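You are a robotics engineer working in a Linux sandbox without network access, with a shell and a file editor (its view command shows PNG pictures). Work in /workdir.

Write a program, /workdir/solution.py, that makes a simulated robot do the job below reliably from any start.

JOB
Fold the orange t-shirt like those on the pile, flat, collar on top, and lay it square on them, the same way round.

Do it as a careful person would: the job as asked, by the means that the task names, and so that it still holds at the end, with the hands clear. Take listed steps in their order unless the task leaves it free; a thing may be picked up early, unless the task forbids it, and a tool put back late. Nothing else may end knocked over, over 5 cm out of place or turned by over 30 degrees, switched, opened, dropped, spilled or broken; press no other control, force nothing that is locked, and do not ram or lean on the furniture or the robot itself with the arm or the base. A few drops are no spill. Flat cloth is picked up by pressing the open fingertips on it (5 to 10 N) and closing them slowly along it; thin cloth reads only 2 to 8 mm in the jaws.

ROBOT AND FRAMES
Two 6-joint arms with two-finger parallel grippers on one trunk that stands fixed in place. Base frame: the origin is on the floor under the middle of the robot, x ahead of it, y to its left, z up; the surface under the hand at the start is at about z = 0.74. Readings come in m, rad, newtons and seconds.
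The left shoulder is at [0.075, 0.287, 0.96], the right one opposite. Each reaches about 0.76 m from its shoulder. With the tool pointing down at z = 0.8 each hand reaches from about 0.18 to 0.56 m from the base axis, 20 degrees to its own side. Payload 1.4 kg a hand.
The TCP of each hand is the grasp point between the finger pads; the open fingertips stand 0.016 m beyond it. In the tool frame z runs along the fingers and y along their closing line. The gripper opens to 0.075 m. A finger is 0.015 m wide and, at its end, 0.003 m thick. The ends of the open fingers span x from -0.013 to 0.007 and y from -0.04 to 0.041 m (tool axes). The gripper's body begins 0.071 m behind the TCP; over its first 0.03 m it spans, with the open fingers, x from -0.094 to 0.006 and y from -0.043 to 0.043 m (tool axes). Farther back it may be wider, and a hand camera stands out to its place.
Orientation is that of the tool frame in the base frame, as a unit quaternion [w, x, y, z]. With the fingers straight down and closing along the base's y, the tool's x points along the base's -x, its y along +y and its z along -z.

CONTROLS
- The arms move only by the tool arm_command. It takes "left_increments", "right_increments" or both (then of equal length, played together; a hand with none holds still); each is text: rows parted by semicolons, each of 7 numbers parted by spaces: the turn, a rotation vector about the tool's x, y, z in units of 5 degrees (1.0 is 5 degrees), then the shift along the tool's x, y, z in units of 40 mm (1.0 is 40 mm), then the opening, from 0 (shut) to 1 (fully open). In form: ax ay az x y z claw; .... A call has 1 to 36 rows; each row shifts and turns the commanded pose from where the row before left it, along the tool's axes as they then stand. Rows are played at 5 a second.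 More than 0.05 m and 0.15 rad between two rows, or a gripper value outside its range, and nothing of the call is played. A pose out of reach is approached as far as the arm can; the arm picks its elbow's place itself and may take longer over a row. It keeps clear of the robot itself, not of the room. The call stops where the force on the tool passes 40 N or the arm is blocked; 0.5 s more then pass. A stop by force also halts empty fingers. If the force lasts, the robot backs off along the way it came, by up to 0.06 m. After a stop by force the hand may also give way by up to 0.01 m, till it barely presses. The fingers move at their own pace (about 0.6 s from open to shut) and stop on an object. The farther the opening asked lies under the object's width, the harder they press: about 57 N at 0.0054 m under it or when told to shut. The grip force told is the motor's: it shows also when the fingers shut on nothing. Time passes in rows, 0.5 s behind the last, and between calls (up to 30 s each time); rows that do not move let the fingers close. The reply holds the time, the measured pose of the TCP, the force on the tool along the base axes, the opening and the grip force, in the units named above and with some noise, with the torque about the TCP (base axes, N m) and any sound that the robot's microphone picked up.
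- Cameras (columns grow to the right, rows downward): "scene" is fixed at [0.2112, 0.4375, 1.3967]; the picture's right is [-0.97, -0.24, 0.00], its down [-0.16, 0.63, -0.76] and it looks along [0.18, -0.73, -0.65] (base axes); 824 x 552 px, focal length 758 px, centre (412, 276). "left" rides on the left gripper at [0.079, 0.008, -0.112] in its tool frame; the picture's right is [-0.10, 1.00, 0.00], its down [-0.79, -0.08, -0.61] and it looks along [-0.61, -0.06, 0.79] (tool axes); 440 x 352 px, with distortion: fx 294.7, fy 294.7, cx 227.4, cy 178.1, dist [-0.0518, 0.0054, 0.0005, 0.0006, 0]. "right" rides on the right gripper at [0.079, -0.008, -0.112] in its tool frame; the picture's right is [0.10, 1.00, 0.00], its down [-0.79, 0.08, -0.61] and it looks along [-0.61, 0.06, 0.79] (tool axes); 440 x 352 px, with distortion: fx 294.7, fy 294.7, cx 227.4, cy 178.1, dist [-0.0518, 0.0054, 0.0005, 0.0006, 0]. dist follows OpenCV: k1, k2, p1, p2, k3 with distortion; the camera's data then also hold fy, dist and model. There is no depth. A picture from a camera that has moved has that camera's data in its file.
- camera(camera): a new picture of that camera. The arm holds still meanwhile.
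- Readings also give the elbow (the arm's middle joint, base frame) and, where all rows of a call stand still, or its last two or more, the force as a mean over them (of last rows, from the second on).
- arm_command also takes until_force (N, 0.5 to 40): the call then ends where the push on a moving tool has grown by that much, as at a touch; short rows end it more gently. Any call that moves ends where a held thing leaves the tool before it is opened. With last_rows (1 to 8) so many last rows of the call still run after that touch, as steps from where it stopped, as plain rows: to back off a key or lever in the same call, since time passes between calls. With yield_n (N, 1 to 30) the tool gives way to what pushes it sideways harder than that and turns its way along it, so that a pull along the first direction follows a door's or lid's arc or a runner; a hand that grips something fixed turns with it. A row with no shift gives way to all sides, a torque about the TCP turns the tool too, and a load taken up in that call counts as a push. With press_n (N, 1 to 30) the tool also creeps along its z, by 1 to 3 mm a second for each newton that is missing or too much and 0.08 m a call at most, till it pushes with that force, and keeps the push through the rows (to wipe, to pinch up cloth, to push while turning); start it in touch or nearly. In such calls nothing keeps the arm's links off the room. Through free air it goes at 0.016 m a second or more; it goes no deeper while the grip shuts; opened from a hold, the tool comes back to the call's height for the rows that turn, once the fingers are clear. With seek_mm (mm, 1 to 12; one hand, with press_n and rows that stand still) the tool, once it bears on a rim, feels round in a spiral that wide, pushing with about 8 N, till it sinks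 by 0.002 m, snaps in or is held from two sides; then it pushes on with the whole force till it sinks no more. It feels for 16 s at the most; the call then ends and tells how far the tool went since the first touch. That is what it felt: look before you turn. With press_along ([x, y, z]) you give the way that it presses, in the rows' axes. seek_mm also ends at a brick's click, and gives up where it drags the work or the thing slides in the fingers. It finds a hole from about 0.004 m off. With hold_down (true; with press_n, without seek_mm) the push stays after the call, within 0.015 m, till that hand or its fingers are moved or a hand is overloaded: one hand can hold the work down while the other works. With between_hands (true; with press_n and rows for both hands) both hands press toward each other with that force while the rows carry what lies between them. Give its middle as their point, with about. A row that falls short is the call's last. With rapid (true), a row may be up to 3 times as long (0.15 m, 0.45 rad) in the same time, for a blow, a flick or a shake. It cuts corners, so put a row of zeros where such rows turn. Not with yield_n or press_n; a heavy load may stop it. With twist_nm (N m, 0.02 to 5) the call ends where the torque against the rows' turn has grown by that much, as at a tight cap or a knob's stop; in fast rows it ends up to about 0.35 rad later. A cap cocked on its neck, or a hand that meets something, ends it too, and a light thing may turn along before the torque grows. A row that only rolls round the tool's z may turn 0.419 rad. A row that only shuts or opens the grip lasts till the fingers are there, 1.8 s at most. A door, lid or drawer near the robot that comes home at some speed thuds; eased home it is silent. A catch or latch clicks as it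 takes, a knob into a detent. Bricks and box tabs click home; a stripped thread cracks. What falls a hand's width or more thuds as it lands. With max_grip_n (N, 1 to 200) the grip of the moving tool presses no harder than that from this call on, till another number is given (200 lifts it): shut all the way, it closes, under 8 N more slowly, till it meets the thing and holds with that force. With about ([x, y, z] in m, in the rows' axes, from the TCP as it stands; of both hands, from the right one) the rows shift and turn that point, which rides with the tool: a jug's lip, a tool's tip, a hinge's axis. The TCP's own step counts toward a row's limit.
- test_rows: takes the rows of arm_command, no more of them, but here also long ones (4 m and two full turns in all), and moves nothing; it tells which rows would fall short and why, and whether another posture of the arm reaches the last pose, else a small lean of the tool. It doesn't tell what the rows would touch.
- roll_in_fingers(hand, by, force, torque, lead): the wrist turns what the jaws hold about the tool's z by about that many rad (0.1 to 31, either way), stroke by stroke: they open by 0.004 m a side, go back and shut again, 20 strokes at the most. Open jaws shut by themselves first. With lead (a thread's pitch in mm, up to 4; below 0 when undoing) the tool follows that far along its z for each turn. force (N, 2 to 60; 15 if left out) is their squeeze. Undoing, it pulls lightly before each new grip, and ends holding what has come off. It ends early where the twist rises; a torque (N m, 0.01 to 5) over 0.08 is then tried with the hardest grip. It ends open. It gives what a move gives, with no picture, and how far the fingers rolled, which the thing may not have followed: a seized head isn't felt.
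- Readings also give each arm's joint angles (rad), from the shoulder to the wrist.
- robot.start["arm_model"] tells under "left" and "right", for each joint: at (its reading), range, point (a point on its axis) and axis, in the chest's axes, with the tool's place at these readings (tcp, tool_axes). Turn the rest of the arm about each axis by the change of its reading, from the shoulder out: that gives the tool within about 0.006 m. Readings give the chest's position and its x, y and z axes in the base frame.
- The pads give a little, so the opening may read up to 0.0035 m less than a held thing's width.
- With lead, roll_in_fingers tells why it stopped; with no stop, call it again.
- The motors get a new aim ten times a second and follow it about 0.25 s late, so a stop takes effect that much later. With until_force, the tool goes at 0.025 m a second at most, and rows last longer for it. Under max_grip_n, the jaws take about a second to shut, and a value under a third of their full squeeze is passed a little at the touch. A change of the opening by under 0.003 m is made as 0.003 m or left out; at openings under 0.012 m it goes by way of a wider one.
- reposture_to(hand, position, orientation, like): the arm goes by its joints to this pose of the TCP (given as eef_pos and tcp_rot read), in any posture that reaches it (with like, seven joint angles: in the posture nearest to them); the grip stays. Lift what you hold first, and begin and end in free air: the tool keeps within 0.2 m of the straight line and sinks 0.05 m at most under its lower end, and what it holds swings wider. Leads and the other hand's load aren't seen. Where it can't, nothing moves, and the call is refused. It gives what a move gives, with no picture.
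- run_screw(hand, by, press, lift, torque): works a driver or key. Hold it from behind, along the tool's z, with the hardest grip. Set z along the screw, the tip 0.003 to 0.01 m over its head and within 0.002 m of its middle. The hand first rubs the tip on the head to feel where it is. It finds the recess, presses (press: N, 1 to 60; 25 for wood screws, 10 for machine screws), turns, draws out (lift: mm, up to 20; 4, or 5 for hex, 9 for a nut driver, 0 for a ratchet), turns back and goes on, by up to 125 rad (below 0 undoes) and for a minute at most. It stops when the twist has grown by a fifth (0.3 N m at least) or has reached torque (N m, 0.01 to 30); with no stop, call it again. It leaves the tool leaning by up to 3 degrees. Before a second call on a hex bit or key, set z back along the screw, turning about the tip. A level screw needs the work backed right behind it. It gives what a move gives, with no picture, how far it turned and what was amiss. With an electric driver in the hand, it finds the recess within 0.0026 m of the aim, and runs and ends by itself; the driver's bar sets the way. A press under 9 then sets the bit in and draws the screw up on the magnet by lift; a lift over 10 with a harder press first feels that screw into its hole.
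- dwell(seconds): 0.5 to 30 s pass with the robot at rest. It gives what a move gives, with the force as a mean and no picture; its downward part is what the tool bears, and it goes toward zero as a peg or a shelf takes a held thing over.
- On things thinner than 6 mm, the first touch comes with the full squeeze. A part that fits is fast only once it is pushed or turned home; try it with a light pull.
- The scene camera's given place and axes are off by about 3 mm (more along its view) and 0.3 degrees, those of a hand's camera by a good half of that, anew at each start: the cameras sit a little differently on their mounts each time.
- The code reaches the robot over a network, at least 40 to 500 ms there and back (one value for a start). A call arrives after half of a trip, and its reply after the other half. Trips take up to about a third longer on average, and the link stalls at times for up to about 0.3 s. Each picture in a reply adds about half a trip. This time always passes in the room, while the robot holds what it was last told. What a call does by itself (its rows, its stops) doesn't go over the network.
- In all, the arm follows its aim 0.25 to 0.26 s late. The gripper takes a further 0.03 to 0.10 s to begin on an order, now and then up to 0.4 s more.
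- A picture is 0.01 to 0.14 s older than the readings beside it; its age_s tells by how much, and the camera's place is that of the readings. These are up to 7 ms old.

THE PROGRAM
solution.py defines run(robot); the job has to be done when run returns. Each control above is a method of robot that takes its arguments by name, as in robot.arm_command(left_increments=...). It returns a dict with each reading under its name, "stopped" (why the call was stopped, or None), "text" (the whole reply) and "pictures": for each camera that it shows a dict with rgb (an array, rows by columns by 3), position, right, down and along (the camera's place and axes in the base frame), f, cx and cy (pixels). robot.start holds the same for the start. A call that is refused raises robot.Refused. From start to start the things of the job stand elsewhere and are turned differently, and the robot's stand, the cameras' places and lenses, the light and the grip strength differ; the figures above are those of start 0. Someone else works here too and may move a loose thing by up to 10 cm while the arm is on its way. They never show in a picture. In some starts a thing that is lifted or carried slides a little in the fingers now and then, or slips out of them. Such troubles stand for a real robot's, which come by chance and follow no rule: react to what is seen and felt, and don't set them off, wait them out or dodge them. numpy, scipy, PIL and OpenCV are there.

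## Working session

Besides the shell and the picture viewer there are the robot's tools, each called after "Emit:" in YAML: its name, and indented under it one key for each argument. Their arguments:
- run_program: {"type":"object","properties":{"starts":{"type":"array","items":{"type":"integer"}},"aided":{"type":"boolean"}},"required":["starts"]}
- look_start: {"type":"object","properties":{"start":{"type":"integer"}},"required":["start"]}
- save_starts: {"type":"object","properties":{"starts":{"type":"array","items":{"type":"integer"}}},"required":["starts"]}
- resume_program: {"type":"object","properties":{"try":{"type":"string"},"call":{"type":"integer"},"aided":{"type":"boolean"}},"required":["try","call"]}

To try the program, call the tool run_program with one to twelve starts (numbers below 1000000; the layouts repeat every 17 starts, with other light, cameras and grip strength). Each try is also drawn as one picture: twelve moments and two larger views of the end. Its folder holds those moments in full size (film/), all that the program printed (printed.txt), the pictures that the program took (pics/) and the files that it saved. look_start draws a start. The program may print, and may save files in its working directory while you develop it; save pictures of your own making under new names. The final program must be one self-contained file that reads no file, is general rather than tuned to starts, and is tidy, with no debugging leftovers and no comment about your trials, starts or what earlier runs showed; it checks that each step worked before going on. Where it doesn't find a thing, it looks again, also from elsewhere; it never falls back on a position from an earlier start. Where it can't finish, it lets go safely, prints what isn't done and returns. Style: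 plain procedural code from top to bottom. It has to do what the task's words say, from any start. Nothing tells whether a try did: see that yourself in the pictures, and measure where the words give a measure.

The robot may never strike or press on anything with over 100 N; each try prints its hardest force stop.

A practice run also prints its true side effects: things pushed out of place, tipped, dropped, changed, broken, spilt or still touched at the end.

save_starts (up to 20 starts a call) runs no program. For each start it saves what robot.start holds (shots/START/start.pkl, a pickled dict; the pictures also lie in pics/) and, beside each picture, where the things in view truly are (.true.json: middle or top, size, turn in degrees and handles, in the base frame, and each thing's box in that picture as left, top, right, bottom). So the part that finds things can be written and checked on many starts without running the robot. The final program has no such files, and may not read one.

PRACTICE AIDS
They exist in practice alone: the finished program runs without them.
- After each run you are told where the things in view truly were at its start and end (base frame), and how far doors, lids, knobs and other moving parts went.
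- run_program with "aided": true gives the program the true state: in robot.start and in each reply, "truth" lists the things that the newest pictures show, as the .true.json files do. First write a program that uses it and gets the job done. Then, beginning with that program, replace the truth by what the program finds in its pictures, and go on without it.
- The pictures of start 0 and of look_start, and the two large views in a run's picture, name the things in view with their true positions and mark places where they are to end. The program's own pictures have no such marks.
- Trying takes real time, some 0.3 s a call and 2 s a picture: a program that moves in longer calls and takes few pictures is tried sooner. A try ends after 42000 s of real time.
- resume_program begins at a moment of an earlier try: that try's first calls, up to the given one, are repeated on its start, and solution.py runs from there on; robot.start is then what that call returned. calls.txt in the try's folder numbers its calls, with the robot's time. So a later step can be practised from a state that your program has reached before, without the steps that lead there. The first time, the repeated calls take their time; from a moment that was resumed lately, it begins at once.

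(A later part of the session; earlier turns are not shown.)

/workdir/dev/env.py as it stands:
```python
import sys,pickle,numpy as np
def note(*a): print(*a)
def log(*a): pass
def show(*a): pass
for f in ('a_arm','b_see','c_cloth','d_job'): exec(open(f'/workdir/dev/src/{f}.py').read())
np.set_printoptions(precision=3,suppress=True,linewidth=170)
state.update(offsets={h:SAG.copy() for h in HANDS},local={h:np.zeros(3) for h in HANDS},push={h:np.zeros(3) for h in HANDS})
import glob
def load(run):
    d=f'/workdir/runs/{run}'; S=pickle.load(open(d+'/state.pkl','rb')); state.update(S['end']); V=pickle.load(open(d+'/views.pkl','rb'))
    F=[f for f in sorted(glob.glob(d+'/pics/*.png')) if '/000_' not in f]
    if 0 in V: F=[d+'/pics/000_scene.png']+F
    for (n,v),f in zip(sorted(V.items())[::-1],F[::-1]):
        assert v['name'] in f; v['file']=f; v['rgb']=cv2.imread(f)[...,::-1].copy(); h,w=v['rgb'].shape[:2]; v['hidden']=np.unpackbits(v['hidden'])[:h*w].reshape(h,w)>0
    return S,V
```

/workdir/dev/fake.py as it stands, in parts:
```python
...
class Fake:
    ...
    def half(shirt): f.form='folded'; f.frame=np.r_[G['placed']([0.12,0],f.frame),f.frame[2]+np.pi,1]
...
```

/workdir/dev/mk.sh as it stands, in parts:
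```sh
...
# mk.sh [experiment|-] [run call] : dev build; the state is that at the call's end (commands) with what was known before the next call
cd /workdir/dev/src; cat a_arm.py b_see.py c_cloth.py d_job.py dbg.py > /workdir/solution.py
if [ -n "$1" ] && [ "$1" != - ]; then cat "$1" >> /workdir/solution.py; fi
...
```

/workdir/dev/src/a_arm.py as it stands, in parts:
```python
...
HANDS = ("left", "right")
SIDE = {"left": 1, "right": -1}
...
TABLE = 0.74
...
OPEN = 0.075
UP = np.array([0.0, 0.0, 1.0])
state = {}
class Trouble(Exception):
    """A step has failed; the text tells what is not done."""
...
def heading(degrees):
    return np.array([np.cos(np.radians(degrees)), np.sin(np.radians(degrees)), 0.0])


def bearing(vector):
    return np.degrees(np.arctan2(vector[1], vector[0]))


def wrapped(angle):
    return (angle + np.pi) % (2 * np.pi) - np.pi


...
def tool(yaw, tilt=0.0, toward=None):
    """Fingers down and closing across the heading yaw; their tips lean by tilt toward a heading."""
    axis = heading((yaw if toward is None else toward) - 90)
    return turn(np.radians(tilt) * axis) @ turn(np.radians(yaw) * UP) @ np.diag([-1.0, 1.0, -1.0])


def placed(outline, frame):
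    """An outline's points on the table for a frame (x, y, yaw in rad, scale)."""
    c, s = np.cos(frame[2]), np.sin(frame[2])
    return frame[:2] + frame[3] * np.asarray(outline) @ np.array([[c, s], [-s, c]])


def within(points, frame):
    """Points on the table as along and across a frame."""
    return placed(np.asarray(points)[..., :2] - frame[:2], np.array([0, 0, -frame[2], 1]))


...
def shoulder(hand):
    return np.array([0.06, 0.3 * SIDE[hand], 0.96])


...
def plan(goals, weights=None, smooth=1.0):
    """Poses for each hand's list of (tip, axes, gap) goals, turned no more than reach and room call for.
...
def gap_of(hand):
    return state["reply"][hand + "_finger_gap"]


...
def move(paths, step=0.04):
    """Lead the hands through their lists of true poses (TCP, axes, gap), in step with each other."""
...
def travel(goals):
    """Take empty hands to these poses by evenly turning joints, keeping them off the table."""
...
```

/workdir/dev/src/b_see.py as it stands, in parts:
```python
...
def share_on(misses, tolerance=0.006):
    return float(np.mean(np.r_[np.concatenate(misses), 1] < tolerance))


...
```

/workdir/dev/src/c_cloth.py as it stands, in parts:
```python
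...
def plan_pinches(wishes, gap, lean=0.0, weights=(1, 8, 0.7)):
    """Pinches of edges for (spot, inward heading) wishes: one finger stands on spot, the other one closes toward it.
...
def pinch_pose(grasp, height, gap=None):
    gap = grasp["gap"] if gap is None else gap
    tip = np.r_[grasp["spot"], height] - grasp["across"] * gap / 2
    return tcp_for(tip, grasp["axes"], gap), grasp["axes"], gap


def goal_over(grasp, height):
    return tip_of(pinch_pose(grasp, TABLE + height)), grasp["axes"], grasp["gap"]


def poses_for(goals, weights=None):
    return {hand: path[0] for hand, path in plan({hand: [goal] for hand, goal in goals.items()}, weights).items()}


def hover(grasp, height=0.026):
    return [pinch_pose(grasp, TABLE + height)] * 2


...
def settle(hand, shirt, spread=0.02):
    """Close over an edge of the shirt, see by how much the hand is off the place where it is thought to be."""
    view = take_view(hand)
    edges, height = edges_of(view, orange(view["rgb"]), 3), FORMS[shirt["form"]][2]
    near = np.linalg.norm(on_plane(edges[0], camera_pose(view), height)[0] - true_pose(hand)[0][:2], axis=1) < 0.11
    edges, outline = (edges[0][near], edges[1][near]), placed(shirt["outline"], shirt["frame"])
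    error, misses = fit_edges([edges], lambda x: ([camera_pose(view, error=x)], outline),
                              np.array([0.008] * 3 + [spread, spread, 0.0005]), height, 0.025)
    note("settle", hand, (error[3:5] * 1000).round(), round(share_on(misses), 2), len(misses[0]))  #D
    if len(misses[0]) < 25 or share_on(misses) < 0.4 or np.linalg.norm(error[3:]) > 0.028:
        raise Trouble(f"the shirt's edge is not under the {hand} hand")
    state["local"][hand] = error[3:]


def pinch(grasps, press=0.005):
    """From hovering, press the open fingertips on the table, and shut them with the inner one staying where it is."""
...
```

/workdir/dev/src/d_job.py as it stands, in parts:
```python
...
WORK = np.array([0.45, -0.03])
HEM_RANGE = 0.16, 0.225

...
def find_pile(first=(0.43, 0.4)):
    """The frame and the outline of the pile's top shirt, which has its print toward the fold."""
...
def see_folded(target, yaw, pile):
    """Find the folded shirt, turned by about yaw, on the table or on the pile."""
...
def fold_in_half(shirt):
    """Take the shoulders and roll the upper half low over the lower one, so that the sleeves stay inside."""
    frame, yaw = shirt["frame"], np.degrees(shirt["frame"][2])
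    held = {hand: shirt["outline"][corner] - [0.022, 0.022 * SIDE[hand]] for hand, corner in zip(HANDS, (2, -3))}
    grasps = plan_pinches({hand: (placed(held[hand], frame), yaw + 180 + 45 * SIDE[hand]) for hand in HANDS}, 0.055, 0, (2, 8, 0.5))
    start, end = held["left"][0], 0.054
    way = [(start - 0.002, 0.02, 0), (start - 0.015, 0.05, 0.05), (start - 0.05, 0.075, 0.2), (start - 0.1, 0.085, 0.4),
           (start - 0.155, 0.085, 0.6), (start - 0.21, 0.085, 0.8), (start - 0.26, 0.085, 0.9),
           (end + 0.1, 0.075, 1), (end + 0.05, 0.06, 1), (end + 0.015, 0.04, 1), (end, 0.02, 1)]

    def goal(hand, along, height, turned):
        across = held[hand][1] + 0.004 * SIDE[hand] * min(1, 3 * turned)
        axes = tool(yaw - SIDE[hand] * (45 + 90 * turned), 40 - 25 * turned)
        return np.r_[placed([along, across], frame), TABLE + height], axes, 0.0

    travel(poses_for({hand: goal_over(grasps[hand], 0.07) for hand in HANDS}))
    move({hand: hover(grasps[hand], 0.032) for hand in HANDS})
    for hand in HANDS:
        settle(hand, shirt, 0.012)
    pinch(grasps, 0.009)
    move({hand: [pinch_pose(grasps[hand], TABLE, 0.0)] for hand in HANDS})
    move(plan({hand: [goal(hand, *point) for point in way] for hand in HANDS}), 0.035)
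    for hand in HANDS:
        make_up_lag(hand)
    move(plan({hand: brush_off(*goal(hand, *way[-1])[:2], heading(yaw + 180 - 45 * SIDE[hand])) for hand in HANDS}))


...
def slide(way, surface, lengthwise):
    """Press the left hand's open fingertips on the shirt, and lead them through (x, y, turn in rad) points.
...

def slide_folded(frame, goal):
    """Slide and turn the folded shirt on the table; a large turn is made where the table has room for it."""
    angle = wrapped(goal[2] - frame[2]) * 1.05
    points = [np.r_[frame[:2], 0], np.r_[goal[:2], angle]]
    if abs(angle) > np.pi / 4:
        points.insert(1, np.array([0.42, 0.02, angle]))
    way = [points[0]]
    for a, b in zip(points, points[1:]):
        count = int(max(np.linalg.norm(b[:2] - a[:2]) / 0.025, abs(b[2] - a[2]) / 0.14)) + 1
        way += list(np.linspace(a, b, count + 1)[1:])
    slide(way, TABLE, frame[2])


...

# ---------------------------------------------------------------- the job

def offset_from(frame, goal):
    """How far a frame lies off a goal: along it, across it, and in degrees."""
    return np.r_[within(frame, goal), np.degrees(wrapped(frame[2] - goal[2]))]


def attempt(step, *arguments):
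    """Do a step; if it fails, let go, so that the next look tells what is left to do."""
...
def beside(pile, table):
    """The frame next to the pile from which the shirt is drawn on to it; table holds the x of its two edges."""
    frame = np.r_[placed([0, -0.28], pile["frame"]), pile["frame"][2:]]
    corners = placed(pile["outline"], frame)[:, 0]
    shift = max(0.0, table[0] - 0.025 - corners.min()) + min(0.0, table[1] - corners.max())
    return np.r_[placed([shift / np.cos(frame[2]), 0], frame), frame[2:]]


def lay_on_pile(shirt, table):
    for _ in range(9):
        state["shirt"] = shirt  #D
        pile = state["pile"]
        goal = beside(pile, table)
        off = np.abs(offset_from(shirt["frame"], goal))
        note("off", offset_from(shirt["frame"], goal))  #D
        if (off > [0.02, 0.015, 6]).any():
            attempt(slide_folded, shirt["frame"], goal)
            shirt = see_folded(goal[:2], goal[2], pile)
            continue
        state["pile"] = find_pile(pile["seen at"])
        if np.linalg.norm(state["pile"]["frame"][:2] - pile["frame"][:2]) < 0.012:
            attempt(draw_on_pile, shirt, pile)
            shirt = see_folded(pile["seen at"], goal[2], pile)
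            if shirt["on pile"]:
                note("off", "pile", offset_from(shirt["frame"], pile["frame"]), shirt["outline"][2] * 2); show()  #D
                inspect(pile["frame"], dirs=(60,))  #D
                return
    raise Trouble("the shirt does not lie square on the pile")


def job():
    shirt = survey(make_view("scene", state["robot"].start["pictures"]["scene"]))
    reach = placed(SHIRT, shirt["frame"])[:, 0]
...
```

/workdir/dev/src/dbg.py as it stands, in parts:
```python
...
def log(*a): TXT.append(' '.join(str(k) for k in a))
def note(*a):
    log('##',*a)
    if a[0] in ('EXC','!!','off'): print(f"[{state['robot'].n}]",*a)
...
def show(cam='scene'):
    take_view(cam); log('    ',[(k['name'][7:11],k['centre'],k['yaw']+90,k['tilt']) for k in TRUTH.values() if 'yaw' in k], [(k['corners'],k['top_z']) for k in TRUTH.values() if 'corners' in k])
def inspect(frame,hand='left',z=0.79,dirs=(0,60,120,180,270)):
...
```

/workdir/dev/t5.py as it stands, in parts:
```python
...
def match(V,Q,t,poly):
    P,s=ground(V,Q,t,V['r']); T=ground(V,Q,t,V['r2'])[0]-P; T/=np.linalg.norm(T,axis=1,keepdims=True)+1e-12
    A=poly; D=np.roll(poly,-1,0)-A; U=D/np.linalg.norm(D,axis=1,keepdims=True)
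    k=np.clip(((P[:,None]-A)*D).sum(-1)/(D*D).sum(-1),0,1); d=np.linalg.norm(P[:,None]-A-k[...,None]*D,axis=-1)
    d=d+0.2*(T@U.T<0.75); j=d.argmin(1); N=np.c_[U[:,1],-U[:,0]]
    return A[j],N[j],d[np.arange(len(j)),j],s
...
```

View /tmp/a.png

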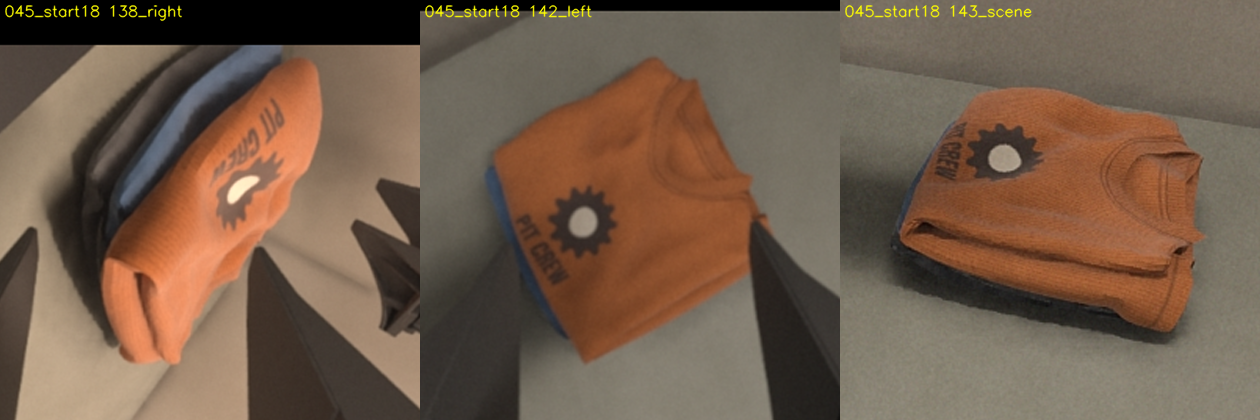

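```bash
cd /workdir/dev && A=$(python3 - <<'P'
import re
out=[]
for s in (18,20,21,22,24):
    t=open(f'/workdir/runs/042_start{s}/log.txt').read().split('\n'); last=None; got=[]; strip=None
    for l in t:
        m=re.match(r"\[(\d+)\] .*camera \{'camera': 'left'\}",l)
        if m and 'look_at' in l: last=m.group(1)
        if l.startswith('## fit strip'): strip=last
        if l.startswith('## fit folded'): got.append(last)
    out.append([f'042_start{s}:{strip}:0.745']+[f'042_start{s}:{g}:0.755' for g in got[:2]])
print(' '.join(k for col in zip(*out) for k in col))
P
); echo $A; python3 ov.py /tmp/a.png 5 380 $A
```

```text
042_start18:53:0.745 042_start20:67:0.745 042_start21:77:0.745 042_start22:55:0.745 042_start24:53:0.745 042_start18:71:0.755 042_start20:85:0.755 042_start21:94:0.755 042_start22:77:0.755 042_start24:71:0.755 042_start18:83:0.755 042_start20:97:0.755 042_start21:106:0.755 042_start22:89:0.755 042_start24:83:0.755
```

View /tmp/a.png

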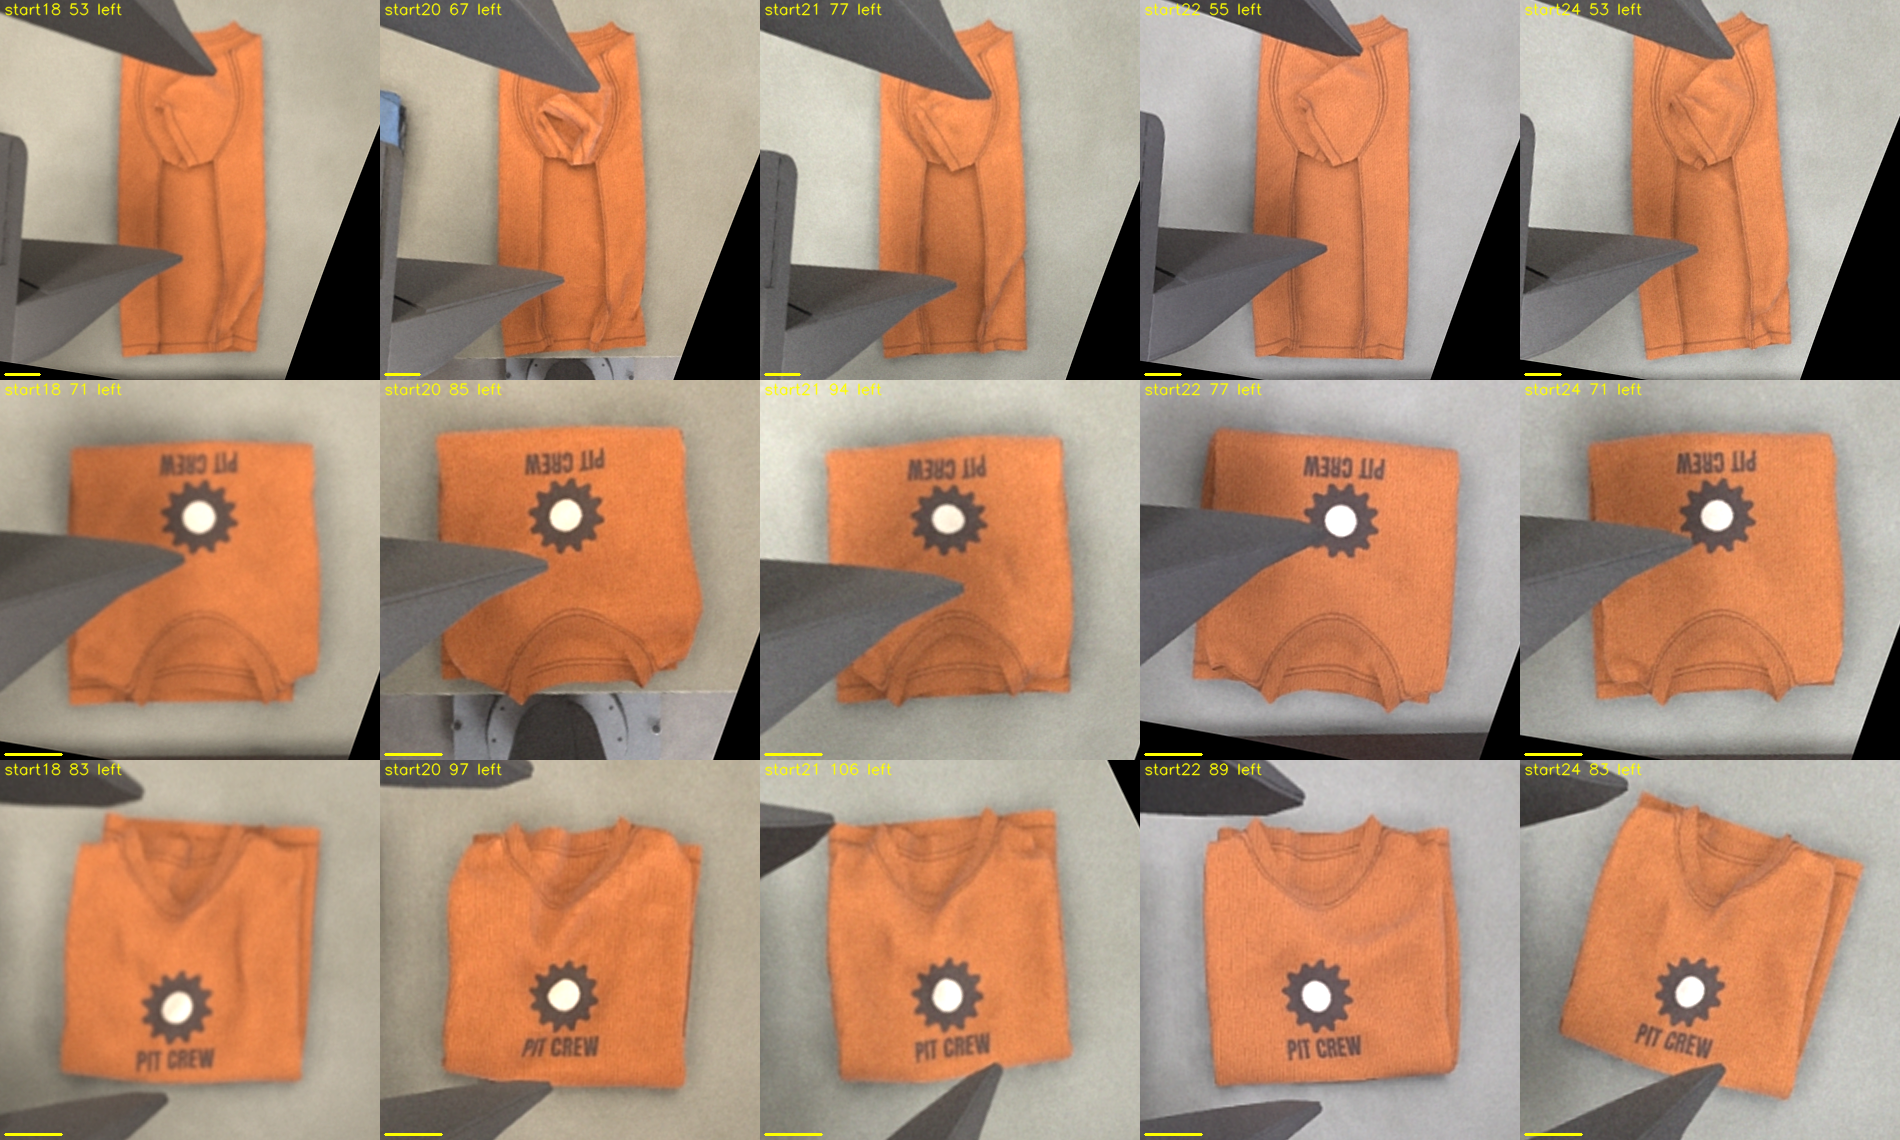

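```bash
cd /workdir/dev && for r in 041_start2 041_start6 041_start0; do echo $r; grep -E "^ +\[\(|## fit (strip|folded)" ../runs/$r/log.txt | tail -12 | sed -e 's/.*\]\], \(0\.[0-9]*\))\]$/top \1/' | cut -c1-40 | tr '\n' '|'; echo; done; for r in ../runs/04[12]_start*; do grep -E "slide<slide_folded" $r/log.txt | grep -v travel | head -8 | awk -v r=$r 'BEGIN{printf "%s ", substr(r,9)} {match($0,/err=\[[^]]*\]/); e=substr($0,RSTART+5,RLENGTH-6); match($0,/F=\[[^]]*\]/); f=substr($0,RSTART+3,RLENGTH-4); n=split(e,a," "); m=split(f,b," "); if(NR%4!=0) printf "(%s %s) ", a[n], b[m]; else printf "| "} END{print ""}'; grep "## off \[" $r/log.txt | head -3 | tr '\n' ' '; echo; done
```

```text
041_start2
## fit folded [ 0.296 -0.006] -6.8 [0.00|top 0.781|## fit folded [0.527 0.17 ] 26.8 [-0.001|## fit folded [0.518 0.174] 27.3 [-0.008|top 0.781|top 0.781|top 0.894|top 0.893|top 0.841|top 0.818|## fit folded [0.368 0.403] 16.8 [-0.005|top 0.818|
041_start6
## fit folded [ 0.335 -0.006] -1.5 [-0.0|top 0.778|## fit folded [0.395 0.121] -21.5 [-0.01|## fit folded [0.394 0.124] -20.0 [-0.00|top 0.778|top 0.778|top 0.886|top 0.89|top 0.837|top 0.822|## fit folded [0.494 0.382] -34.0 [-0.01|top 0.822|
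041_start0
## fit folded [0.348 0.061] -21.3 [-0.00|## fit folded [0.351 0.064] -14.4 [-0.01|## fit folded [0.352 0.067] -12.2 [-0.01|## fit folded [0.351 0.07 ] -8.1 [-0.004|top 0.778|top 0.778|top 0.887|top 0.886|top 0.832|top 0.819|## fit folded [0.353 0.348] -17.2 [-0.00|top 0.819|
041_start0 (3. 1.) (7. 14.) (7. 14.) | (3. 1.) (6. 7.) (6. 9.) | 
## off [  -0.013   -0.082 -171.694] ## off [  0.003  -0.011 -14.816] ## off [ 0.006 -0.007 -7.914] 
041_start13 (1. 0.) (5. 9.) (5. 9.) | 
## off [   0.052   -0.084 -155.161] ## off [ 0.01  -0.009 -1.805] 
041_start14 

041_start2 (4. 1.) (8. 15.) (10. 2.) | 
## off [ -0.273  -0.044 145.124] ## off [ 0.013  0.003 -1.194] 
041_start6 (3. 1.) (7. 11.) (6. 8.) | 
## off [   0.      -0.15  -155.842] ## off [-0.    -0.008  4.188] 
041_start9 

042_start18 (3. 2.) (7. 11.) (5. 10.) | 
## off [  -0.083   -0.122 -175.827] ## off [ 0.002 -0.014 -0.165] 
042_start20 (3. 1.) (7. 9.) (6. 5.) | 
## off [  -0.127   -0.083 -174.112] ## off [-0.006 -0.006  1.041] 
042_start21 (2. 2.) (6. 13.) (5. 7.) | 
## off [  -0.126   -0.234 -179.957] ## off [-0.006 -0.007  1.819] 
042_start22 (2. 0.) (6. 11.) (6. 14.) | 
## off [ -0.056  -0.1   175.871] ## off [ 0.011 -0.005  4.387] 
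042_start24 (2. 2.) (8. 14.) (4. 7.) | (2. 1.) (6. 6.) (5. 7.) | 
## off [  -0.107   -0.167 -177.704] ## off [ -0.013  -0.006 -18.102] ## off [ -0.009  -0.002 -16.124] 
042_start25 
```

```bash
cd /workdir/dev && cat > t22.py <<'P'
from env import *
import sys,glob
for d in [k for a in sys.argv[1:] for k in sorted(glob.glob('/workdir/runs/'+a))]:
    try: L=pickle.load(open(d+'/log.pkl','rb'))
    except: continue
    out=[]
    for n,tag,r,cmd in L:
        if tag.startswith('slide<slide_folded') or tag.startswith('travel<slide<slide_f'):
            w,x,y,z=r['left_tcp_rot']; R=Rotation.from_quat([x,y,z,w]).as_matrix()
            e=np.degrees(Rotation.from_matrix(R@cmd['left'][1].T).as_rotvec())
            if tag.startswith('travel'): out.append('\n   '); continue
            out.append('%d: yaw %4.0f lag %5.1f tip %4.1f,%4.1f Tz %5.2f |'%(n,bearing(-cmd['left'][1][:,0]),e[2],e[0],e[1],r['left_torque'][2]))
    if out: print(d[14:],''.join(out[:15]))
P
python3 t22.py '041*' '042*'
```

```text
041_start0 
   82: yaw -150 lag   0.4 tip -0.2, 0.4 Tz  0.03 |83: yaw -150 lag   0.3 tip  0.7, 0.1 Tz -0.05 |84: yaw   31 lag   0.1 tip -2.2,-0.6 Tz -0.09 |85: yaw   31 lag  -0.3 tip -1.0,-0.8 Tz -0.02 |
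   89: yaw  -24 lag   0.4 tip -0.3, 0.3 Tz  0.05 |90: yaw  -24 lag   0.4 tip  0.3, 0.6 Tz  0.00 |91: yaw   -9 lag  -2.1 tip -0.6,-0.3 Tz -0.15 |92: yaw   -9 lag  -0.8 tip -0.9,-0.9 Tz -0.05 |
   96: yaw  -17 lag   0.3 tip -0.2, 0.5 Tz -0.02 |97: yaw  -17 lag   0.3 tip  0.5, 1.1 Tz -0.01 |98: yaw   -9 lag  -1.6 tip -0.6,-0.2 Tz -0.11 |99: yaw   -9 lag  -0.5 tip -1.0,-0.6 Tz -0.03 |
041_start13 
   113: yaw -142 lag   0.5 tip  0.1, 0.4 Tz  0.05 |114: yaw -142 lag   0.4 tip  0.7, 0.5 Tz -0.01 |115: yaw   21 lag   0.7 tip -1.9, 0.1 Tz  0.00 |116: yaw   21 lag   0.3 tip -0.9,-0.8 Tz  0.01 |
041_start2 
   84: yaw   38 lag   0.7 tip  0.5,-0.9 Tz  0.00 |85: yaw   38 lag   0.8 tip  0.7, 0.2 Tz  0.03 |86: yaw -115 lag   2.0 tip  0.4,-1.7 Tz  0.05 |87: yaw -115 lag   1.0 tip  0.2,-2.1 Tz  0.00 |
041_start6 
   103: yaw -147 lag   0.4 tip -0.3, 0.7 Tz  0.03 |104: yaw -147 lag   0.4 tip  0.7, 1.3 Tz -0.04 |105: yaw   17 lag   1.4 tip -1.9, 1.5 Tz  0.06 |106: yaw   17 lag   0.4 tip -0.9,-0.5 Tz  0.01 |
042_start18 
   78: yaw -147 lag   0.6 tip -0.3, 0.4 Tz -0.01 |79: yaw -147 lag   0.3 tip  0.6, 0.3 Tz -0.03 |80: yaw   37 lag   1.5 tip -2.7, 1.7 Tz  0.11 |81: yaw   37 lag   0.2 tip -0.9,-1.0 Tz  0.05 |
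042_start20 
   92: yaw -149 lag   0.5 tip -0.0, 0.1 Tz -0.01 |93: yaw -149 lag   0.5 tip  0.6, 0.4 Tz  0.02 |94: yaw   34 lag   0.6 tip -1.4, 0.3 Tz  0.03 |95: yaw   34 lag   0.3 tip -0.8,-0.9 Tz  0.04 |
042_start21 
   101: yaw -141 lag   0.7 tip -0.3, 0.5 Tz  0.03 |102: yaw -141 lag   0.7 tip  0.6, 0.7 Tz -0.03 |103: yaw   48 lag   1.5 tip -3.1, 1.1 Tz  0.09 |104: yaw   48 lag   0.6 tip -0.6,-1.0 Tz  0.04 |
042_start22 
   84: yaw   51 lag  -0.8 tip -0.8, 1.0 Tz -0.02 |85: yaw   51 lag  -0.3 tip -0.5, 1.6 Tz  0.06 |86: yaw -134 lag  -0.9 tip -1.4,-3.0 Tz  0.11 |87: yaw -134 lag  -0.5 tip -1.5,-0.5 Tz  0.01 |
042_start24 
   78: yaw -150 lag   0.4 tip -0.2, 0.7 Tz  0.03 |79: yaw -150 lag   0.4 tip  0.7, 0.7 Tz -0.06 |80: yaw   37 lag   1.7 tip -2.6, 2.5 Tz  0.10 |81: yaw   37 lag   0.4 tip -0.9,-1.0 Tz  0.00 |
   85: yaw  -19 lag   0.7 tip -0.5, 0.6 Tz  0.00 |86: yaw  -19 lag   0.6 tip -0.1, 1.4 Tz  0.02 |87: yaw   -0 lag  -1.3 tip -0.6, 1.1 Tz  0.02 |88: yaw   -0 lag  -0.6 tip -0.9,-0.0 Tz -0.03 |
   92: yaw  -17 lag   0.7 tip -0.8, 0.4 Tz  0.01 |93: yaw  -17 lag   0.5 tip -0.4, 1.0 Tz  0.02 |94: yaw   -0 lag  -1.4 tip -0.4, 0.9 Tz -0.06 |95: yaw   -0 lag  -0.6 tip -0.7,-0.7 Tz -0.02 |
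```

```bash
cd /workdir/dev && cat > ed.py <<'P'
A,B,C,D,G=('/workdir/dev/src/'+k for k in('a_arm.py','b_see.py','c_cloth.py','d_job.py','dbg.py'))
def sub(f,a,b):
    s=open(f).read(); assert s.count(a)==1,(f,a,s.count(a)); open(f,'w').write(s.replace(a,b))
def between(f,a,b,new):
    s=open(f).read(); i=s.index(a); j=s.index(b,i) if b else len(s); open(f,'w').write(s[:i]+new+s[j:])
P
python3 - <<'P'
from ed import *
sub(C,"height, 0.025)\n    note(\"settle\"","height, 0.03)\n    note(\"settle\"")
sub(C,"np.linalg.norm(error[3:]) > 0.028:","np.linalg.norm(error[3:]) > 0.055 * share_on(misses):")
sub(D,"HEM_RANGE = 0.16, 0.225","HEM_RANGE = 0.168, 0.225")
sub(D,'''    """Take the shoulders and roll the upper half low over the lower one, so that the sleeves stay inside."""
''','''    """Take the shoulders and roll the upper half low over the lower one, so that the sleeves stay inside.

    The upper half is laid a little to the left, as drawing the shirt on to the pile will shift it back.
    """
''')
sub(D,'''    start, end = held["left"][0], 0.054
''','''    start, end, aside = held["left"][0], 0.054, shirt["outline"][[0, -1], 1].mean() + 0.008
''')
sub(D,"across = held[hand][1] + 0.004 * SIDE[hand] * min(1, 3 * turned)","across = held[hand][1] + 0.004 * SIDE[hand] * min(1, 3 * turned) + aside * turned")
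sub(D,"heading(yaw + 180 - 45 * SIDE[hand])) for hand in HANDS}))","heading(yaw + 180 - 60 * SIDE[hand])) for hand in HANDS}))")
between(D,"def slide_folded","# ---------------------------------------------------------------- the job",'''def slide_folded(frame, goal, firmer):
    """Slide and turn the folded shirt on the table; a large turn is made where the table has room for it.

    The lower half lags in a turn, so the hand turns too far and comes back with the upper half.
    """
    angle = wrapped(goal[2] - frame[2])
    beyond = angle + np.clip(angle, -0.16, 0.16)
    points = [np.r_[frame[:2], 0], np.r_[goal[:2], beyond], np.r_[goal[:2], angle + 0.2 * (beyond - angle)]]
    if abs(angle) > np.pi / 4:
        points.insert(1, np.array([0.42, 0.02, beyond]))
    way = [points[0]]
    for a, b in zip(points, points[1:]):
        count = int(max(np.linalg.norm(b[:2] - a[:2]) / 0.025, abs(b[2] - a[2]) / 0.14)) + 1
        way += list(np.linspace(a, b, count + 1)[1:])
    slide(way, TABLE - 0.003 - firmer, frame[2])


def draw_on_pile(shirt, pile):
    """Pinch the edge that faces the pile, lift it and draw the shirt up on to the pile.

    The pinch lies toward the collar, or the hem's corner would hang down and get tucked under. So the shirt
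    trails the hand a little aslant, and the hand ends with a swing that sets it square. The pile's top shirt
    slides easily: the shirt is drawn slowly, as a shallow ramp, and lowered only when its far edge is up.
    """
    frame, place = shirt["frame"], pile["frame"]
    yaw, repeats = np.degrees(place[2]), min(state["repeats"], 2)
    held = np.array([0.02, shirt["outline"][1, 1] - 0.05 - 0.006 * repeats])
    grasp = plan_pinches({"left": (placed(held, frame), np.degrees(frame[2]) - 90)}, OPEN)["left"]
    start, end = within(grasp["spot"], place), np.array([held[0], 0.09])
    line = held[0] - 0.023 - 0.22 * within(placed([0, -0.1], frame), place)[0]

    def goal(across, height):
        along = np.interp(across, [start[1], start[1] + 0.08, end[1] - 0.06, end[1]], [start[0], line, line, end[0]])
        return np.r_[placed([along, across], place), TABLE + height], tool(yaw), 0.0

    lift = [(start[1] - 0.01, 0.045), (start[1] - 0.015, 0.08)]
    near = [(start[1] + 0.015, 0.12), (-0.14, 0.12), (-0.1, 0.12), (-0.06, 0.115)]
    cross = [(-0.02, 0.11), (0.03, 0.11), (end[1] - 0.018, 0.11), (end[1] - 0.008, 0.085), (end[1], 0.06)]
    path = plan({"left": [goal(*point) for point in lift + near + cross]})["left"]
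    travel(poses_for({"left": goal_over(grasp, 0.11)}))
    move({"left": hover(grasp, 0.05)})
    show("left")  #D
    pinch({"left": grasp}, 0.065 * np.sum((grasp["spot"] - shoulder("left")[:2]) ** 2) - 0.004)
    move({"left": [pinch_pose(grasp, TABLE + 0.015, 0.0)] + path[:2] + path[1:2]}, 0.02)
    show("left"); note("off", "gap", gap_of("left"))  #D
    if gap_of("left") < 0.0057 - 0.001 * repeats:
        move({"left": [path[0], pinch_pose(grasp, TABLE + 0.015, 0.0)] + [pinch_pose(grasp, TABLE + 0.015, 0.05)] * 2}, 0.02)
        raise Trouble("the left hand has not got all layers of the shirt")
    move({"left": path[2:4]}, 0.02)
    move({"left": path[4:7]}, 0.005)
    show("left")  #D
    move({"left": path[7:]}, 0.002)
    show()  #D
    tip, axes, _ = goal(*cross[-1])
    move(plan({"left": [(tip + 0.024 * heading(yaw + 90) + high * UP, axes, 0.052) for high in (0, 0.005, 0.03, 0.08)]}), 0.03)


''')
between(D,"def lay_on_pile","def job",'''def lay_on_pile(shirt, table):
    slides = 0
    for _ in range(10):
        state["shirt"] = shirt  #D
        pile = state["pile"]
        goal = beside(pile, table)
        off = np.abs(offset_from(shirt["frame"], goal))
        note("off", offset_from(shirt["frame"], goal))  #D
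        if (off > np.array([0.02, 0.018, 6]) + slides * np.array([0.008, 0.002, 3])).any():
            attempt(slide_folded, shirt["frame"], goal, 0.002 * min(slides, 2))
            shirt, slides = see_folded(goal[:2], goal[2], pile), slides + 1
            continue
        state["pile"] = find_pile(pile["seen at"])
        if np.linalg.norm(state["pile"]["frame"][:2] - pile["frame"][:2]) < 0.012:
            attempt(draw_on_pile, shirt, pile)
            shirt = see_folded(goal[:2] if state["repeats"] else pile["seen at"], goal[2], pile)
            if shirt["on pile"]:
                note("off", "pile", offset_from(shirt["frame"], pile["frame"]), shirt["outline"][2] * 2); show()  #D
                inspect(pile["frame"], dirs=(60,))  #D
                return
    raise Trouble("the shirt does not lie square on the pile")


''')
P
./mk.sh && time python3 fake.py 2>&1 | grep -v "^\[" | tail -30
```

```text
Trying again: the left hand has not got all layers of the shirt.
Trying again: the left hand has not got all layers of the shirt.
7 folded t=269 {'stand': (0.005, 65)}
Trying again: the left hand has not got all layers of the shirt.
Trying again: the left hand has not got all layers of the shirt.
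8 folded t=265 {}
Trying again: the left hand has not got all layers of the shirt.
Trying again: the left hand has not got all layers of the shirt.
9 folded t=267 {'r1': (0.004, 40)}
Trying again: the left hand has not got all layers of the shirt.
Trying again: the left hand has not got all layers of the shirt.
10 folded t=285 {}
Trying again: the left hand has not got all layers of the shirt.
Trying again: the left hand has not got all layers of the shirt.
11 folded t=268 {'r1': (0.004, 42)}
Trying again: the left hand has not got all layers of the shirt.
Trying again: the left hand has not got all layers of the shirt.
12 folded t=270 {}
Trying again: the left hand has not got all layers of the shirt.
Trying again: the left hand has not got all layers of the shirt.
13 folded t=280 {'r1': (0.005, 42)}
Trying again: the left hand has not got all layers of the shirt.
Trying again: the left hand has not got all layers of the shirt.
14 folded t=279 {}
Trying again: the left hand has not got all layers of the shirt.
Trying again: the left hand has not got all layers of the shirt.
15 folded t=282 {'r1': (0.005, 20)}
Trying again: the left hand has not got all layers of the shirt.
Trying again: the left hand has not got all layers of the shirt.
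16 folded t=281 {}
real	2m14.935s
user	2m25.568s
sys	0m1.282s
```

Emit:
run_program:
  starts: [34,36,37,40,41,42,43,44,45,46,47,49]
  aided: true

```text
start 34: the program ran to its end; ended at 393 s after 206 calls; force stops 0; side effects: none; picture: runs/046_start34/film.png
truly, at the start (base frame, m): orange t-shirt middle [0.457, -0.049, 0.742], its own corners (two of the hem, then the upper outer ends) [[0.19, -0.221, 0.742], [0.205, 0.144, 0.742], [0.594, 0.221, 0.743], [0.573, -0.328, 0.743]], the middle of its top edge [0.681, -0.057, 0.742], 100% lying open; folded blue t-shirt middle [0.383, 0.349, 0.771], turned -95.0 degrees; folded grey t-shirt middle [0.383, 0.346, 0.75], turned -96.0 degrees
truly, at the end (base frame, m): orange t-shirt middle [0.375, 0.354, 0.795], its own corners (two of the hem, then the upper outer ends) [[0.483, 0.35, 0.792], [0.478, 0.287, 0.793], [0.395, 0.347, 0.787], [0.375, 0.356, 0.786]], the middle of its top edge [0.475, 0.359, 0.792], 29% lying open; folded blue t-shirt middle [0.386, 0.362, 0.771], turned -98.0 degrees; folded grey t-shirt middle [0.383, 0.346, 0.75], turned -96.0 degrees
Trying again: the left hand has no hold of the shirt.
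Trying again: the left hand has no hold of the shirt.
Trying again: the left hand has no hold of the shirt.
[145] !! ['right hand out of reach, approached as far as the arm can: row 1 (row 1: the arm is stretched; short by 0.007 m and 0.0 rad)']
Trying again: the arm fell short of its way (out of reach).
[175] off [ -0.008  -0.038 179.628]
[182] off [ 0.024  0.006 -1.166]
[191] off gap 0.0066
[201] off pile [ 0.     0.006 -9.435] [0.215 0.231]

start 36: the program ran to its end; ended at 246 s after 109 calls; force stops 0; side effects: none; picture: runs/046_start36/film.png
truly, at the start (base frame, m): orange t-shirt middle [0.436, -0.041, 0.742], its own corners (two of the hem, then the upper outer ends) [[0.176, -0.223, 0.742], [0.177, 0.142, 0.743], [0.563, 0.233, 0.743], [0.562, -0.316, 0.743]], the middle of its top edge [0.66, -0.042, 0.742], 100% lying open; folded blue t-shirt middle [0.388, 0.411, 0.771], turned -61.0 degrees; folded grey t-shirt middle [0.388, 0.412, 0.75], turned -63.0 degrees
truly, at the end (base frame, m): orange t-shirt middle [0.383, 0.41, 0.794], its own corners (two of the hem, then the upper outer ends) [[0.458, 0.515, 0.79], [0.502, 0.422, 0.792], [0.399, 0.454, 0.799], [0.371, 0.384, 0.787]], the middle of its top edge [0.486, 0.455, 0.79], 27% lying open; folded blue t-shirt middle [0.388, 0.411, 0.771], turned -61.0 degrees; folded grey t-shirt middle [0.388, 0.412, 0.75], turned -63.0 degrees
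[78] off [ -0.253  -0.044 152.022]
[85] off [0.001 0.004 3.485]
[94] off gap 0.0068
[104] off pile [ 0.003 -0.001 -3.215] [0.228 0.216]

start 37: the program ran to its end; ended at 259 s after 120 calls; force stops 0; side effects: none; picture: runs/046_start37/film.png
truly, at the start (base frame, m): orange t-shirt middle [0.514, -0.114, 0.742], its own corners (two of the hem, then the upper outer ends) [[0.252, -0.293, 0.742], [0.257, 0.071, 0.742], [0.644, 0.158, 0.743], [0.637, -0.39, 0.743]], the middle of its top edge [0.738, -0.117, 0.742], 100% lying open; folded blue t-shirt middle [0.501, 0.345, 0.771], turned -96.0 degrees; folded grey t-shirt middle [0.502, 0.341, 0.75], turned -97.0 degrees
truly, at the end (base frame, m): orange t-shirt middle [0.501, 0.359, 0.794], its own corners (two of the hem, then the upper outer ends) [[0.605, 0.368, 0.788], [0.608, 0.278, 0.792], [0.504, 0.352, 0.786], [0.476, 0.374, 0.786]], the middle of its top edge [0.615, 0.361, 0.79], 29% lying open; folded blue t-shirt middle [0.501, 0.345, 0.771], turned -96.0 degrees; folded grey t-shirt middle [0.502, 0.341, 0.75], turned -97.0 degrees
[89] off [  -0.11    -0.095 -171.93 ]
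[96] off [-0.01  -0.003 -1.724]
[105] off gap 0.0064
[115] off pile [ 0.004  0.011 -1.331] [0.217 0.237]

start 40: the program ran to its end; ended at 261 s after 106 calls; force stops 0; side effects: none; picture: runs/046_start40/film.png
truly, at the start (base frame, m): orange t-shirt middle [0.501, -0.103, 0.742], its own corners (two of the hem, then the upper outer ends) [[0.242, -0.287, 0.742], [0.24, 0.078, 0.743], [0.626, 0.172, 0.743], [0.629, -0.377, 0.743]], the middle of its top edge [0.725, -0.102, 0.742], 100% lying open; folded blue t-shirt middle [0.526, 0.375, 0.771], turned -115.0 degrees; folded grey t-shirt middle [0.527, 0.379, 0.75], turned -116.0 degrees
truly, at the end (base frame, m): orange t-shirt middle [0.523, 0.372, 0.794], its own corners (two of the hem, then the upper outer ends) [[0.611, 0.356, 0.79], [0.586, 0.251, 0.794], [0.56, 0.362, 0.787], [0.52, 0.39, 0.799]], the middle of its top edge [0.629, 0.333, 0.789], 29% lying open; folded blue t-shirt middle [0.526, 0.375, 0.771], turned -115.0 degrees; folded grey t-shirt middle [0.527, 0.379, 0.75], turned -116.0 degrees
[78] off [   0.009   -0.138 -153.523]
[85] off [-0.004 -0.008 -7.11 ]
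[94] off gap 0.006
[104] off pile [ 0.004 -0.001 -3.504] [0.22  0.234]

start 41: the program ran to its end; ended at 247 s after 113 calls; force stops 0; side effects: none; picture: runs/046_start41/film.png
truly, at the start (base frame, m): orange t-shirt middle [0.456, -0.009, 0.742], its own corners (two of the hem, then the upper outer ends) [[0.211, -0.21, 0.742], [0.183, 0.154, 0.742], [0.562, 0.275, 0.743], [0.603, -0.273, 0.743]], the middle of its top edge [0.679, 0.008, 0.742], 100% lying open; folded blue t-shirt middle [0.435, 0.427, 0.771], turned -89.0 degrees; folded grey t-shirt middle [0.435, 0.429, 0.75], turned -90.0 degrees
truly, at the end (base frame, m): orange t-shirt middle [0.429, 0.442, 0.793], its own corners (two of the hem, then the upper outer ends) [[0.544, 0.482, 0.797], [0.551, 0.377, 0.794], [0.459, 0.476, 0.802], [0.416, 0.432, 0.787]], the middle of its top edge [0.539, 0.456, 0.788], 29% lying open; folded blue t-shirt middle [0.435, 0.449, 0.771], turned -90.0 degrees; folded grey t-shirt middle [0.435, 0.43, 0.75], turned -90.0 degrees
[75] off [  -0.115   -0.168 -175.045]
[82] off [ -0.01   -0.002 -14.688]
[89] off [-0.002  0.    -7.068]
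[98] off gap 0.0067
[108] off pile [ 0.005  0.017 -1.201] [0.23  0.224]

start 42: the program ran to its end; ended at 356 s after 185 calls; force stops 0; side effects: none; picture: runs/046_start42/film.png
truly, at the start (base frame, m): orange t-shirt middle [0.452, -0.016, 0.742], its own corners (two of the hem, then the upper outer ends) [[0.175, -0.171, 0.742], [0.212, 0.192, 0.742], [0.606, 0.244, 0.742], [0.55, -0.302, 0.742]], the middle of its top edge [0.675, -0.039, 0.742], 100% lying open; folded blue t-shirt middle [0.303, 0.45, 0.771], turned -76.0 degrees; folded grey t-shirt middle [0.306, 0.457, 0.75], turned -77.0 degrees
truly, at the end (base frame, m): orange t-shirt middle [0.494, -0.017, 0.746], its own corners (two of the hem, then the upper outer ends) [[0.237, -0.02, 0.751], [0.251, 0.058, 0.756], [0.602, -0.081, 0.754], [0.623, 0.018, 0.755]], the middle of its top edge [0.712, -0.053, 0.742], 55% lying open; folded blue t-shirt middle [0.303, 0.45, 0.771], turned -76.0 degrees; folded grey t-shirt middle [0.306, 0.457, 0.75], turned -77.0 degrees
Trying again: the left hand has no hold of the shirt.
Trying again: the left hand has no hold of the shirt.
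Trying again: the left hand has no hold of the shirt.
Trying again: the left hand has no hold of the shirt.
Trying again: the left hand has no hold of the shirt.
Trying again: the left hand has no hold of the shirt.
[185] EXC Trouble('the shirt is not folded') ['job:1065', 'fold:1023']

start 43: the program ran to its end; ended at 244 s after 107 calls; force stops 0; side effects: none; picture: runs/046_start43/film.png
truly, at the start (base frame, m): orange t-shirt middle [0.447, -0.016, 0.742], its own corners (two of the hem, then the upper outer ends) [[0.176, -0.181, 0.742], [0.2, 0.183, 0.742], [0.591, 0.25, 0.743], [0.556, -0.298, 0.743]], the middle of its top edge [0.67, -0.03, 0.742], 100% lying open
truly, at the end (base frame, m): orange t-shirt middle [0.487, 0.437, 0.796], its own corners (two of the hem, then the upper outer ends) [[0.568, 0.526, 0.791], [0.619, 0.429, 0.793], [0.503, 0.468, 0.787], [0.461, 0.434, 0.791]], the middle of its top edge [0.576, 0.499, 0.788], 29% lying open; folded blue t-shirt middle [0.502, 0.432, 0.771], turned -68.0 degrees; folded grey t-shirt middle [0.504, 0.435, 0.75], turned -70.0 degrees
[76] off [ -0.288  -0.044 151.423]
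[83] off [ 0.014 -0.004  5.314]
[92] off gap 0.0073
[102] off pile [-0.005  0.013  3.352] [0.23  0.236]

start 44: the program ran to its end; ended at 358 s after 175 calls; force stops 0; side effects: none; picture: runs/046_start44/film.png
truly, at the start (base frame, m): orange t-shirt middle [0.523, -0.108, 0.742], its own corners (two of the hem, then the upper outer ends) [[0.249, -0.268, 0.742], [0.279, 0.095, 0.742], [0.672, 0.155, 0.743], [0.627, -0.392, 0.742]], the middle of its top edge [0.746, -0.126, 0.742], 100% lying open; folded blue t-shirt middle [0.535, 0.381, 0.771], turned -108.0 degrees; folded grey t-shirt middle [0.535, 0.38, 0.75], turned -109.0 degrees
truly, at the end (base frame, m): orange t-shirt middle [0.525, 0.387, 0.793], its own corners (two of the hem, then the upper outer ends) [[0.646, 0.369, 0.794], [0.603, 0.272, 0.79], [0.519, 0.381, 0.787], [0.533, 0.411, 0.799]], the middle of its top edge [0.636, 0.379, 0.805], 30% lying open; folded blue t-shirt middle [0.54, 0.399, 0.771], turned -107.0 degrees; folded grey t-shirt middle [0.536, 0.381, 0.75], turned -109.0 degrees
Trying again: the right hand has no hold of the shirt.
[125] off [  -0.077   -0.148 -162.872]
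[132] off [ -0.009  -0.009 -13.548]
[139] off [ 0.    -0.004 -0.891]
[148] off gap 0.0048
Trying again: the left hand has not got all layers of the shirt.
[154] off [ 0.015 -0.007 -0.169]
[163] off gap 0.0062
[173] off pile [ 0.001  0.01  -2.634] [0.219 0.236]

start 45: the program ran to its end; ended at 249 s after 110 calls; force stops 0; side effects: none; picture: runs/046_start45/film.png
truly, at the start (base frame, m): orange t-shirt middle [0.481, -0.057, 0.742], its own corners (two of the hem, then the upper outer ends) [[0.204, -0.212, 0.742], [0.241, 0.151, 0.742], [0.635, 0.203, 0.743], [0.579, -0.343, 0.743]], the middle of its top edge [0.704, -0.08, 0.742], 100% lying open; folded blue t-shirt middle [0.399, 0.404, 0.771], turned -69.0 degrees; folded grey t-shirt middle [0.401, 0.408, 0.75], turned -70.0 degrees
truly, at the end (base frame, m): orange t-shirt middle [0.391, 0.407, 0.793], its own corners (two of the hem, then the upper outer ends) [[0.48, 0.496, 0.795], [0.516, 0.41, 0.796], [0.412, 0.449, 0.792], [0.366, 0.392, 0.788]], the middle of its top edge [0.485, 0.459, 0.789], 27% lying open; folded blue t-shirt middle [0.388, 0.431, 0.771], turned -64.0 degrees
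[79] off [ -0.211  -0.06  159.172]
[86] off [-0.016  0.001 -0.001]
[95] off gap 0.0074
[105] off pile [0.002 0.011 2.459] [0.226 0.21 ]

start 46: the program ran to its end; ended at 234 s after 109 calls; force stops 0; side effects: none; picture: runs/046_start46/film.png
truly, at the start (base frame, m): orange t-shirt middle [0.462, -0.022, 0.742], its own corners (two of the hem, then the upper outer ends) [[0.199, -0.2, 0.742], [0.205, 0.164, 0.743], [0.593, 0.25, 0.743], [0.585, -0.299, 0.743]], the middle of its top edge [0.686, -0.026, 0.742], 100% lying open; folded blue t-shirt middle [0.442, 0.472, 0.771], turned -91.0 degrees; folded grey t-shirt middle [0.442, 0.472, 0.75], turned -93.0 degrees
truly, at the end (base frame, m): orange t-shirt middle [0.439, 0.476, 0.794], its own corners (two of the hem, then the upper outer ends) [[0.545, 0.514, 0.787], [0.545, 0.406, 0.789], [0.453, 0.471, 0.786], [0.412, 0.501, 0.786]], the middle of its top edge [0.558, 0.475, 0.782], 29% lying open; folded blue t-shirt middle [0.442, 0.473, 0.771], turned -92.0 degrees; folded grey t-shirt middle [0.442, 0.472, 0.75], turned -93.0 degrees
[78] off [ -0.111  -0.195 178.233]
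[85] off [-0.008  0.004  0.596]
[94] off gap 0.0076
[104] off pile [ 0.002  0.001 -5.176] [0.217 0.229]

start 47: the program ran to its end; ended at 280 s after 134 calls; force stops 0; side effects: none; picture: runs/046_start47/film.png
truly, at the start (base frame, m): orange t-shirt middle [0.542, -0.135, 0.742], its own corners (two of the hem, then the upper outer ends) [[0.253, -0.266, 0.742], [0.321, 0.093, 0.743], [0.717, 0.111, 0.742], [0.615, -0.428, 0.743]], the middle of its top edge [0.762, -0.177, 0.742], 100% lying open; folded blue t-shirt middle [0.427, 0.36, 0.771], turned -117.0 degrees; folded grey t-shirt middle [0.428, 0.365, 0.75], turned -118.0 degrees
truly, at the end (base frame, m): orange t-shirt middle [0.408, 0.354, 0.791], its own corners (two of the hem, then the upper outer ends) [[0.502, 0.34, 0.79], [0.457, 0.223, 0.773], [0.404, 0.344, 0.786], [0.4, 0.399, 0.786]], the middle of its top edge [0.517, 0.312, 0.784], 29% lying open; folded blue t-shirt middle [0.436, 0.373, 0.771], turned -121.0 degrees
[103] off [   0.048   -0.085 -154.226]
[110] off [ 0.004 -0.016 -2.902]
[119] off gap 0.0064
[129] off pile [ 0.    -0.002  0.65 ] [0.216 0.228]

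start 49: the program ran to its end; ended at 261 s after 106 calls; force stops 0; side effects: none; picture: runs/046_start49/film.png
truly, at the start (base frame, m): orange t-shirt middle [0.493, -0.005, 0.742], its own corners (two of the hem, then the upper outer ends) [[0.231, -0.184, 0.742], [0.236, 0.181, 0.743], [0.624, 0.267, 0.743], [0.616, -0.282, 0.743]], the middle of its top edge [0.717, -0.009, 0.742], 100% lying open; folded blue t-shirt middle [0.515, 0.451, 0.771], turned -72.0 degrees; folded grey t-shirt middle [0.517, 0.458, 0.75], turned -74.0 degrees
truly, at the end (base frame, m): orange t-shirt middle [0.501, 0.467, 0.794], its own corners (two of the hem, then the upper outer ends) [[0.596, 0.539, 0.791], [0.642, 0.44, 0.797], [0.522, 0.513, 0.795], [0.486, 0.465, 0.789]], the middle of its top edge [0.606, 0.508, 0.789], 28% lying open; folded blue t-shirt middle [0.508, 0.473, 0.771], turned -72.0 degrees
[75] off [ -0.298  -0.097 161.752]
[82] off [-0.017  0.008 -0.591]
[91] off gap 0.0079
[101] off pile [ 0.001  0.02  -2.182] [0.223 0.227]
```

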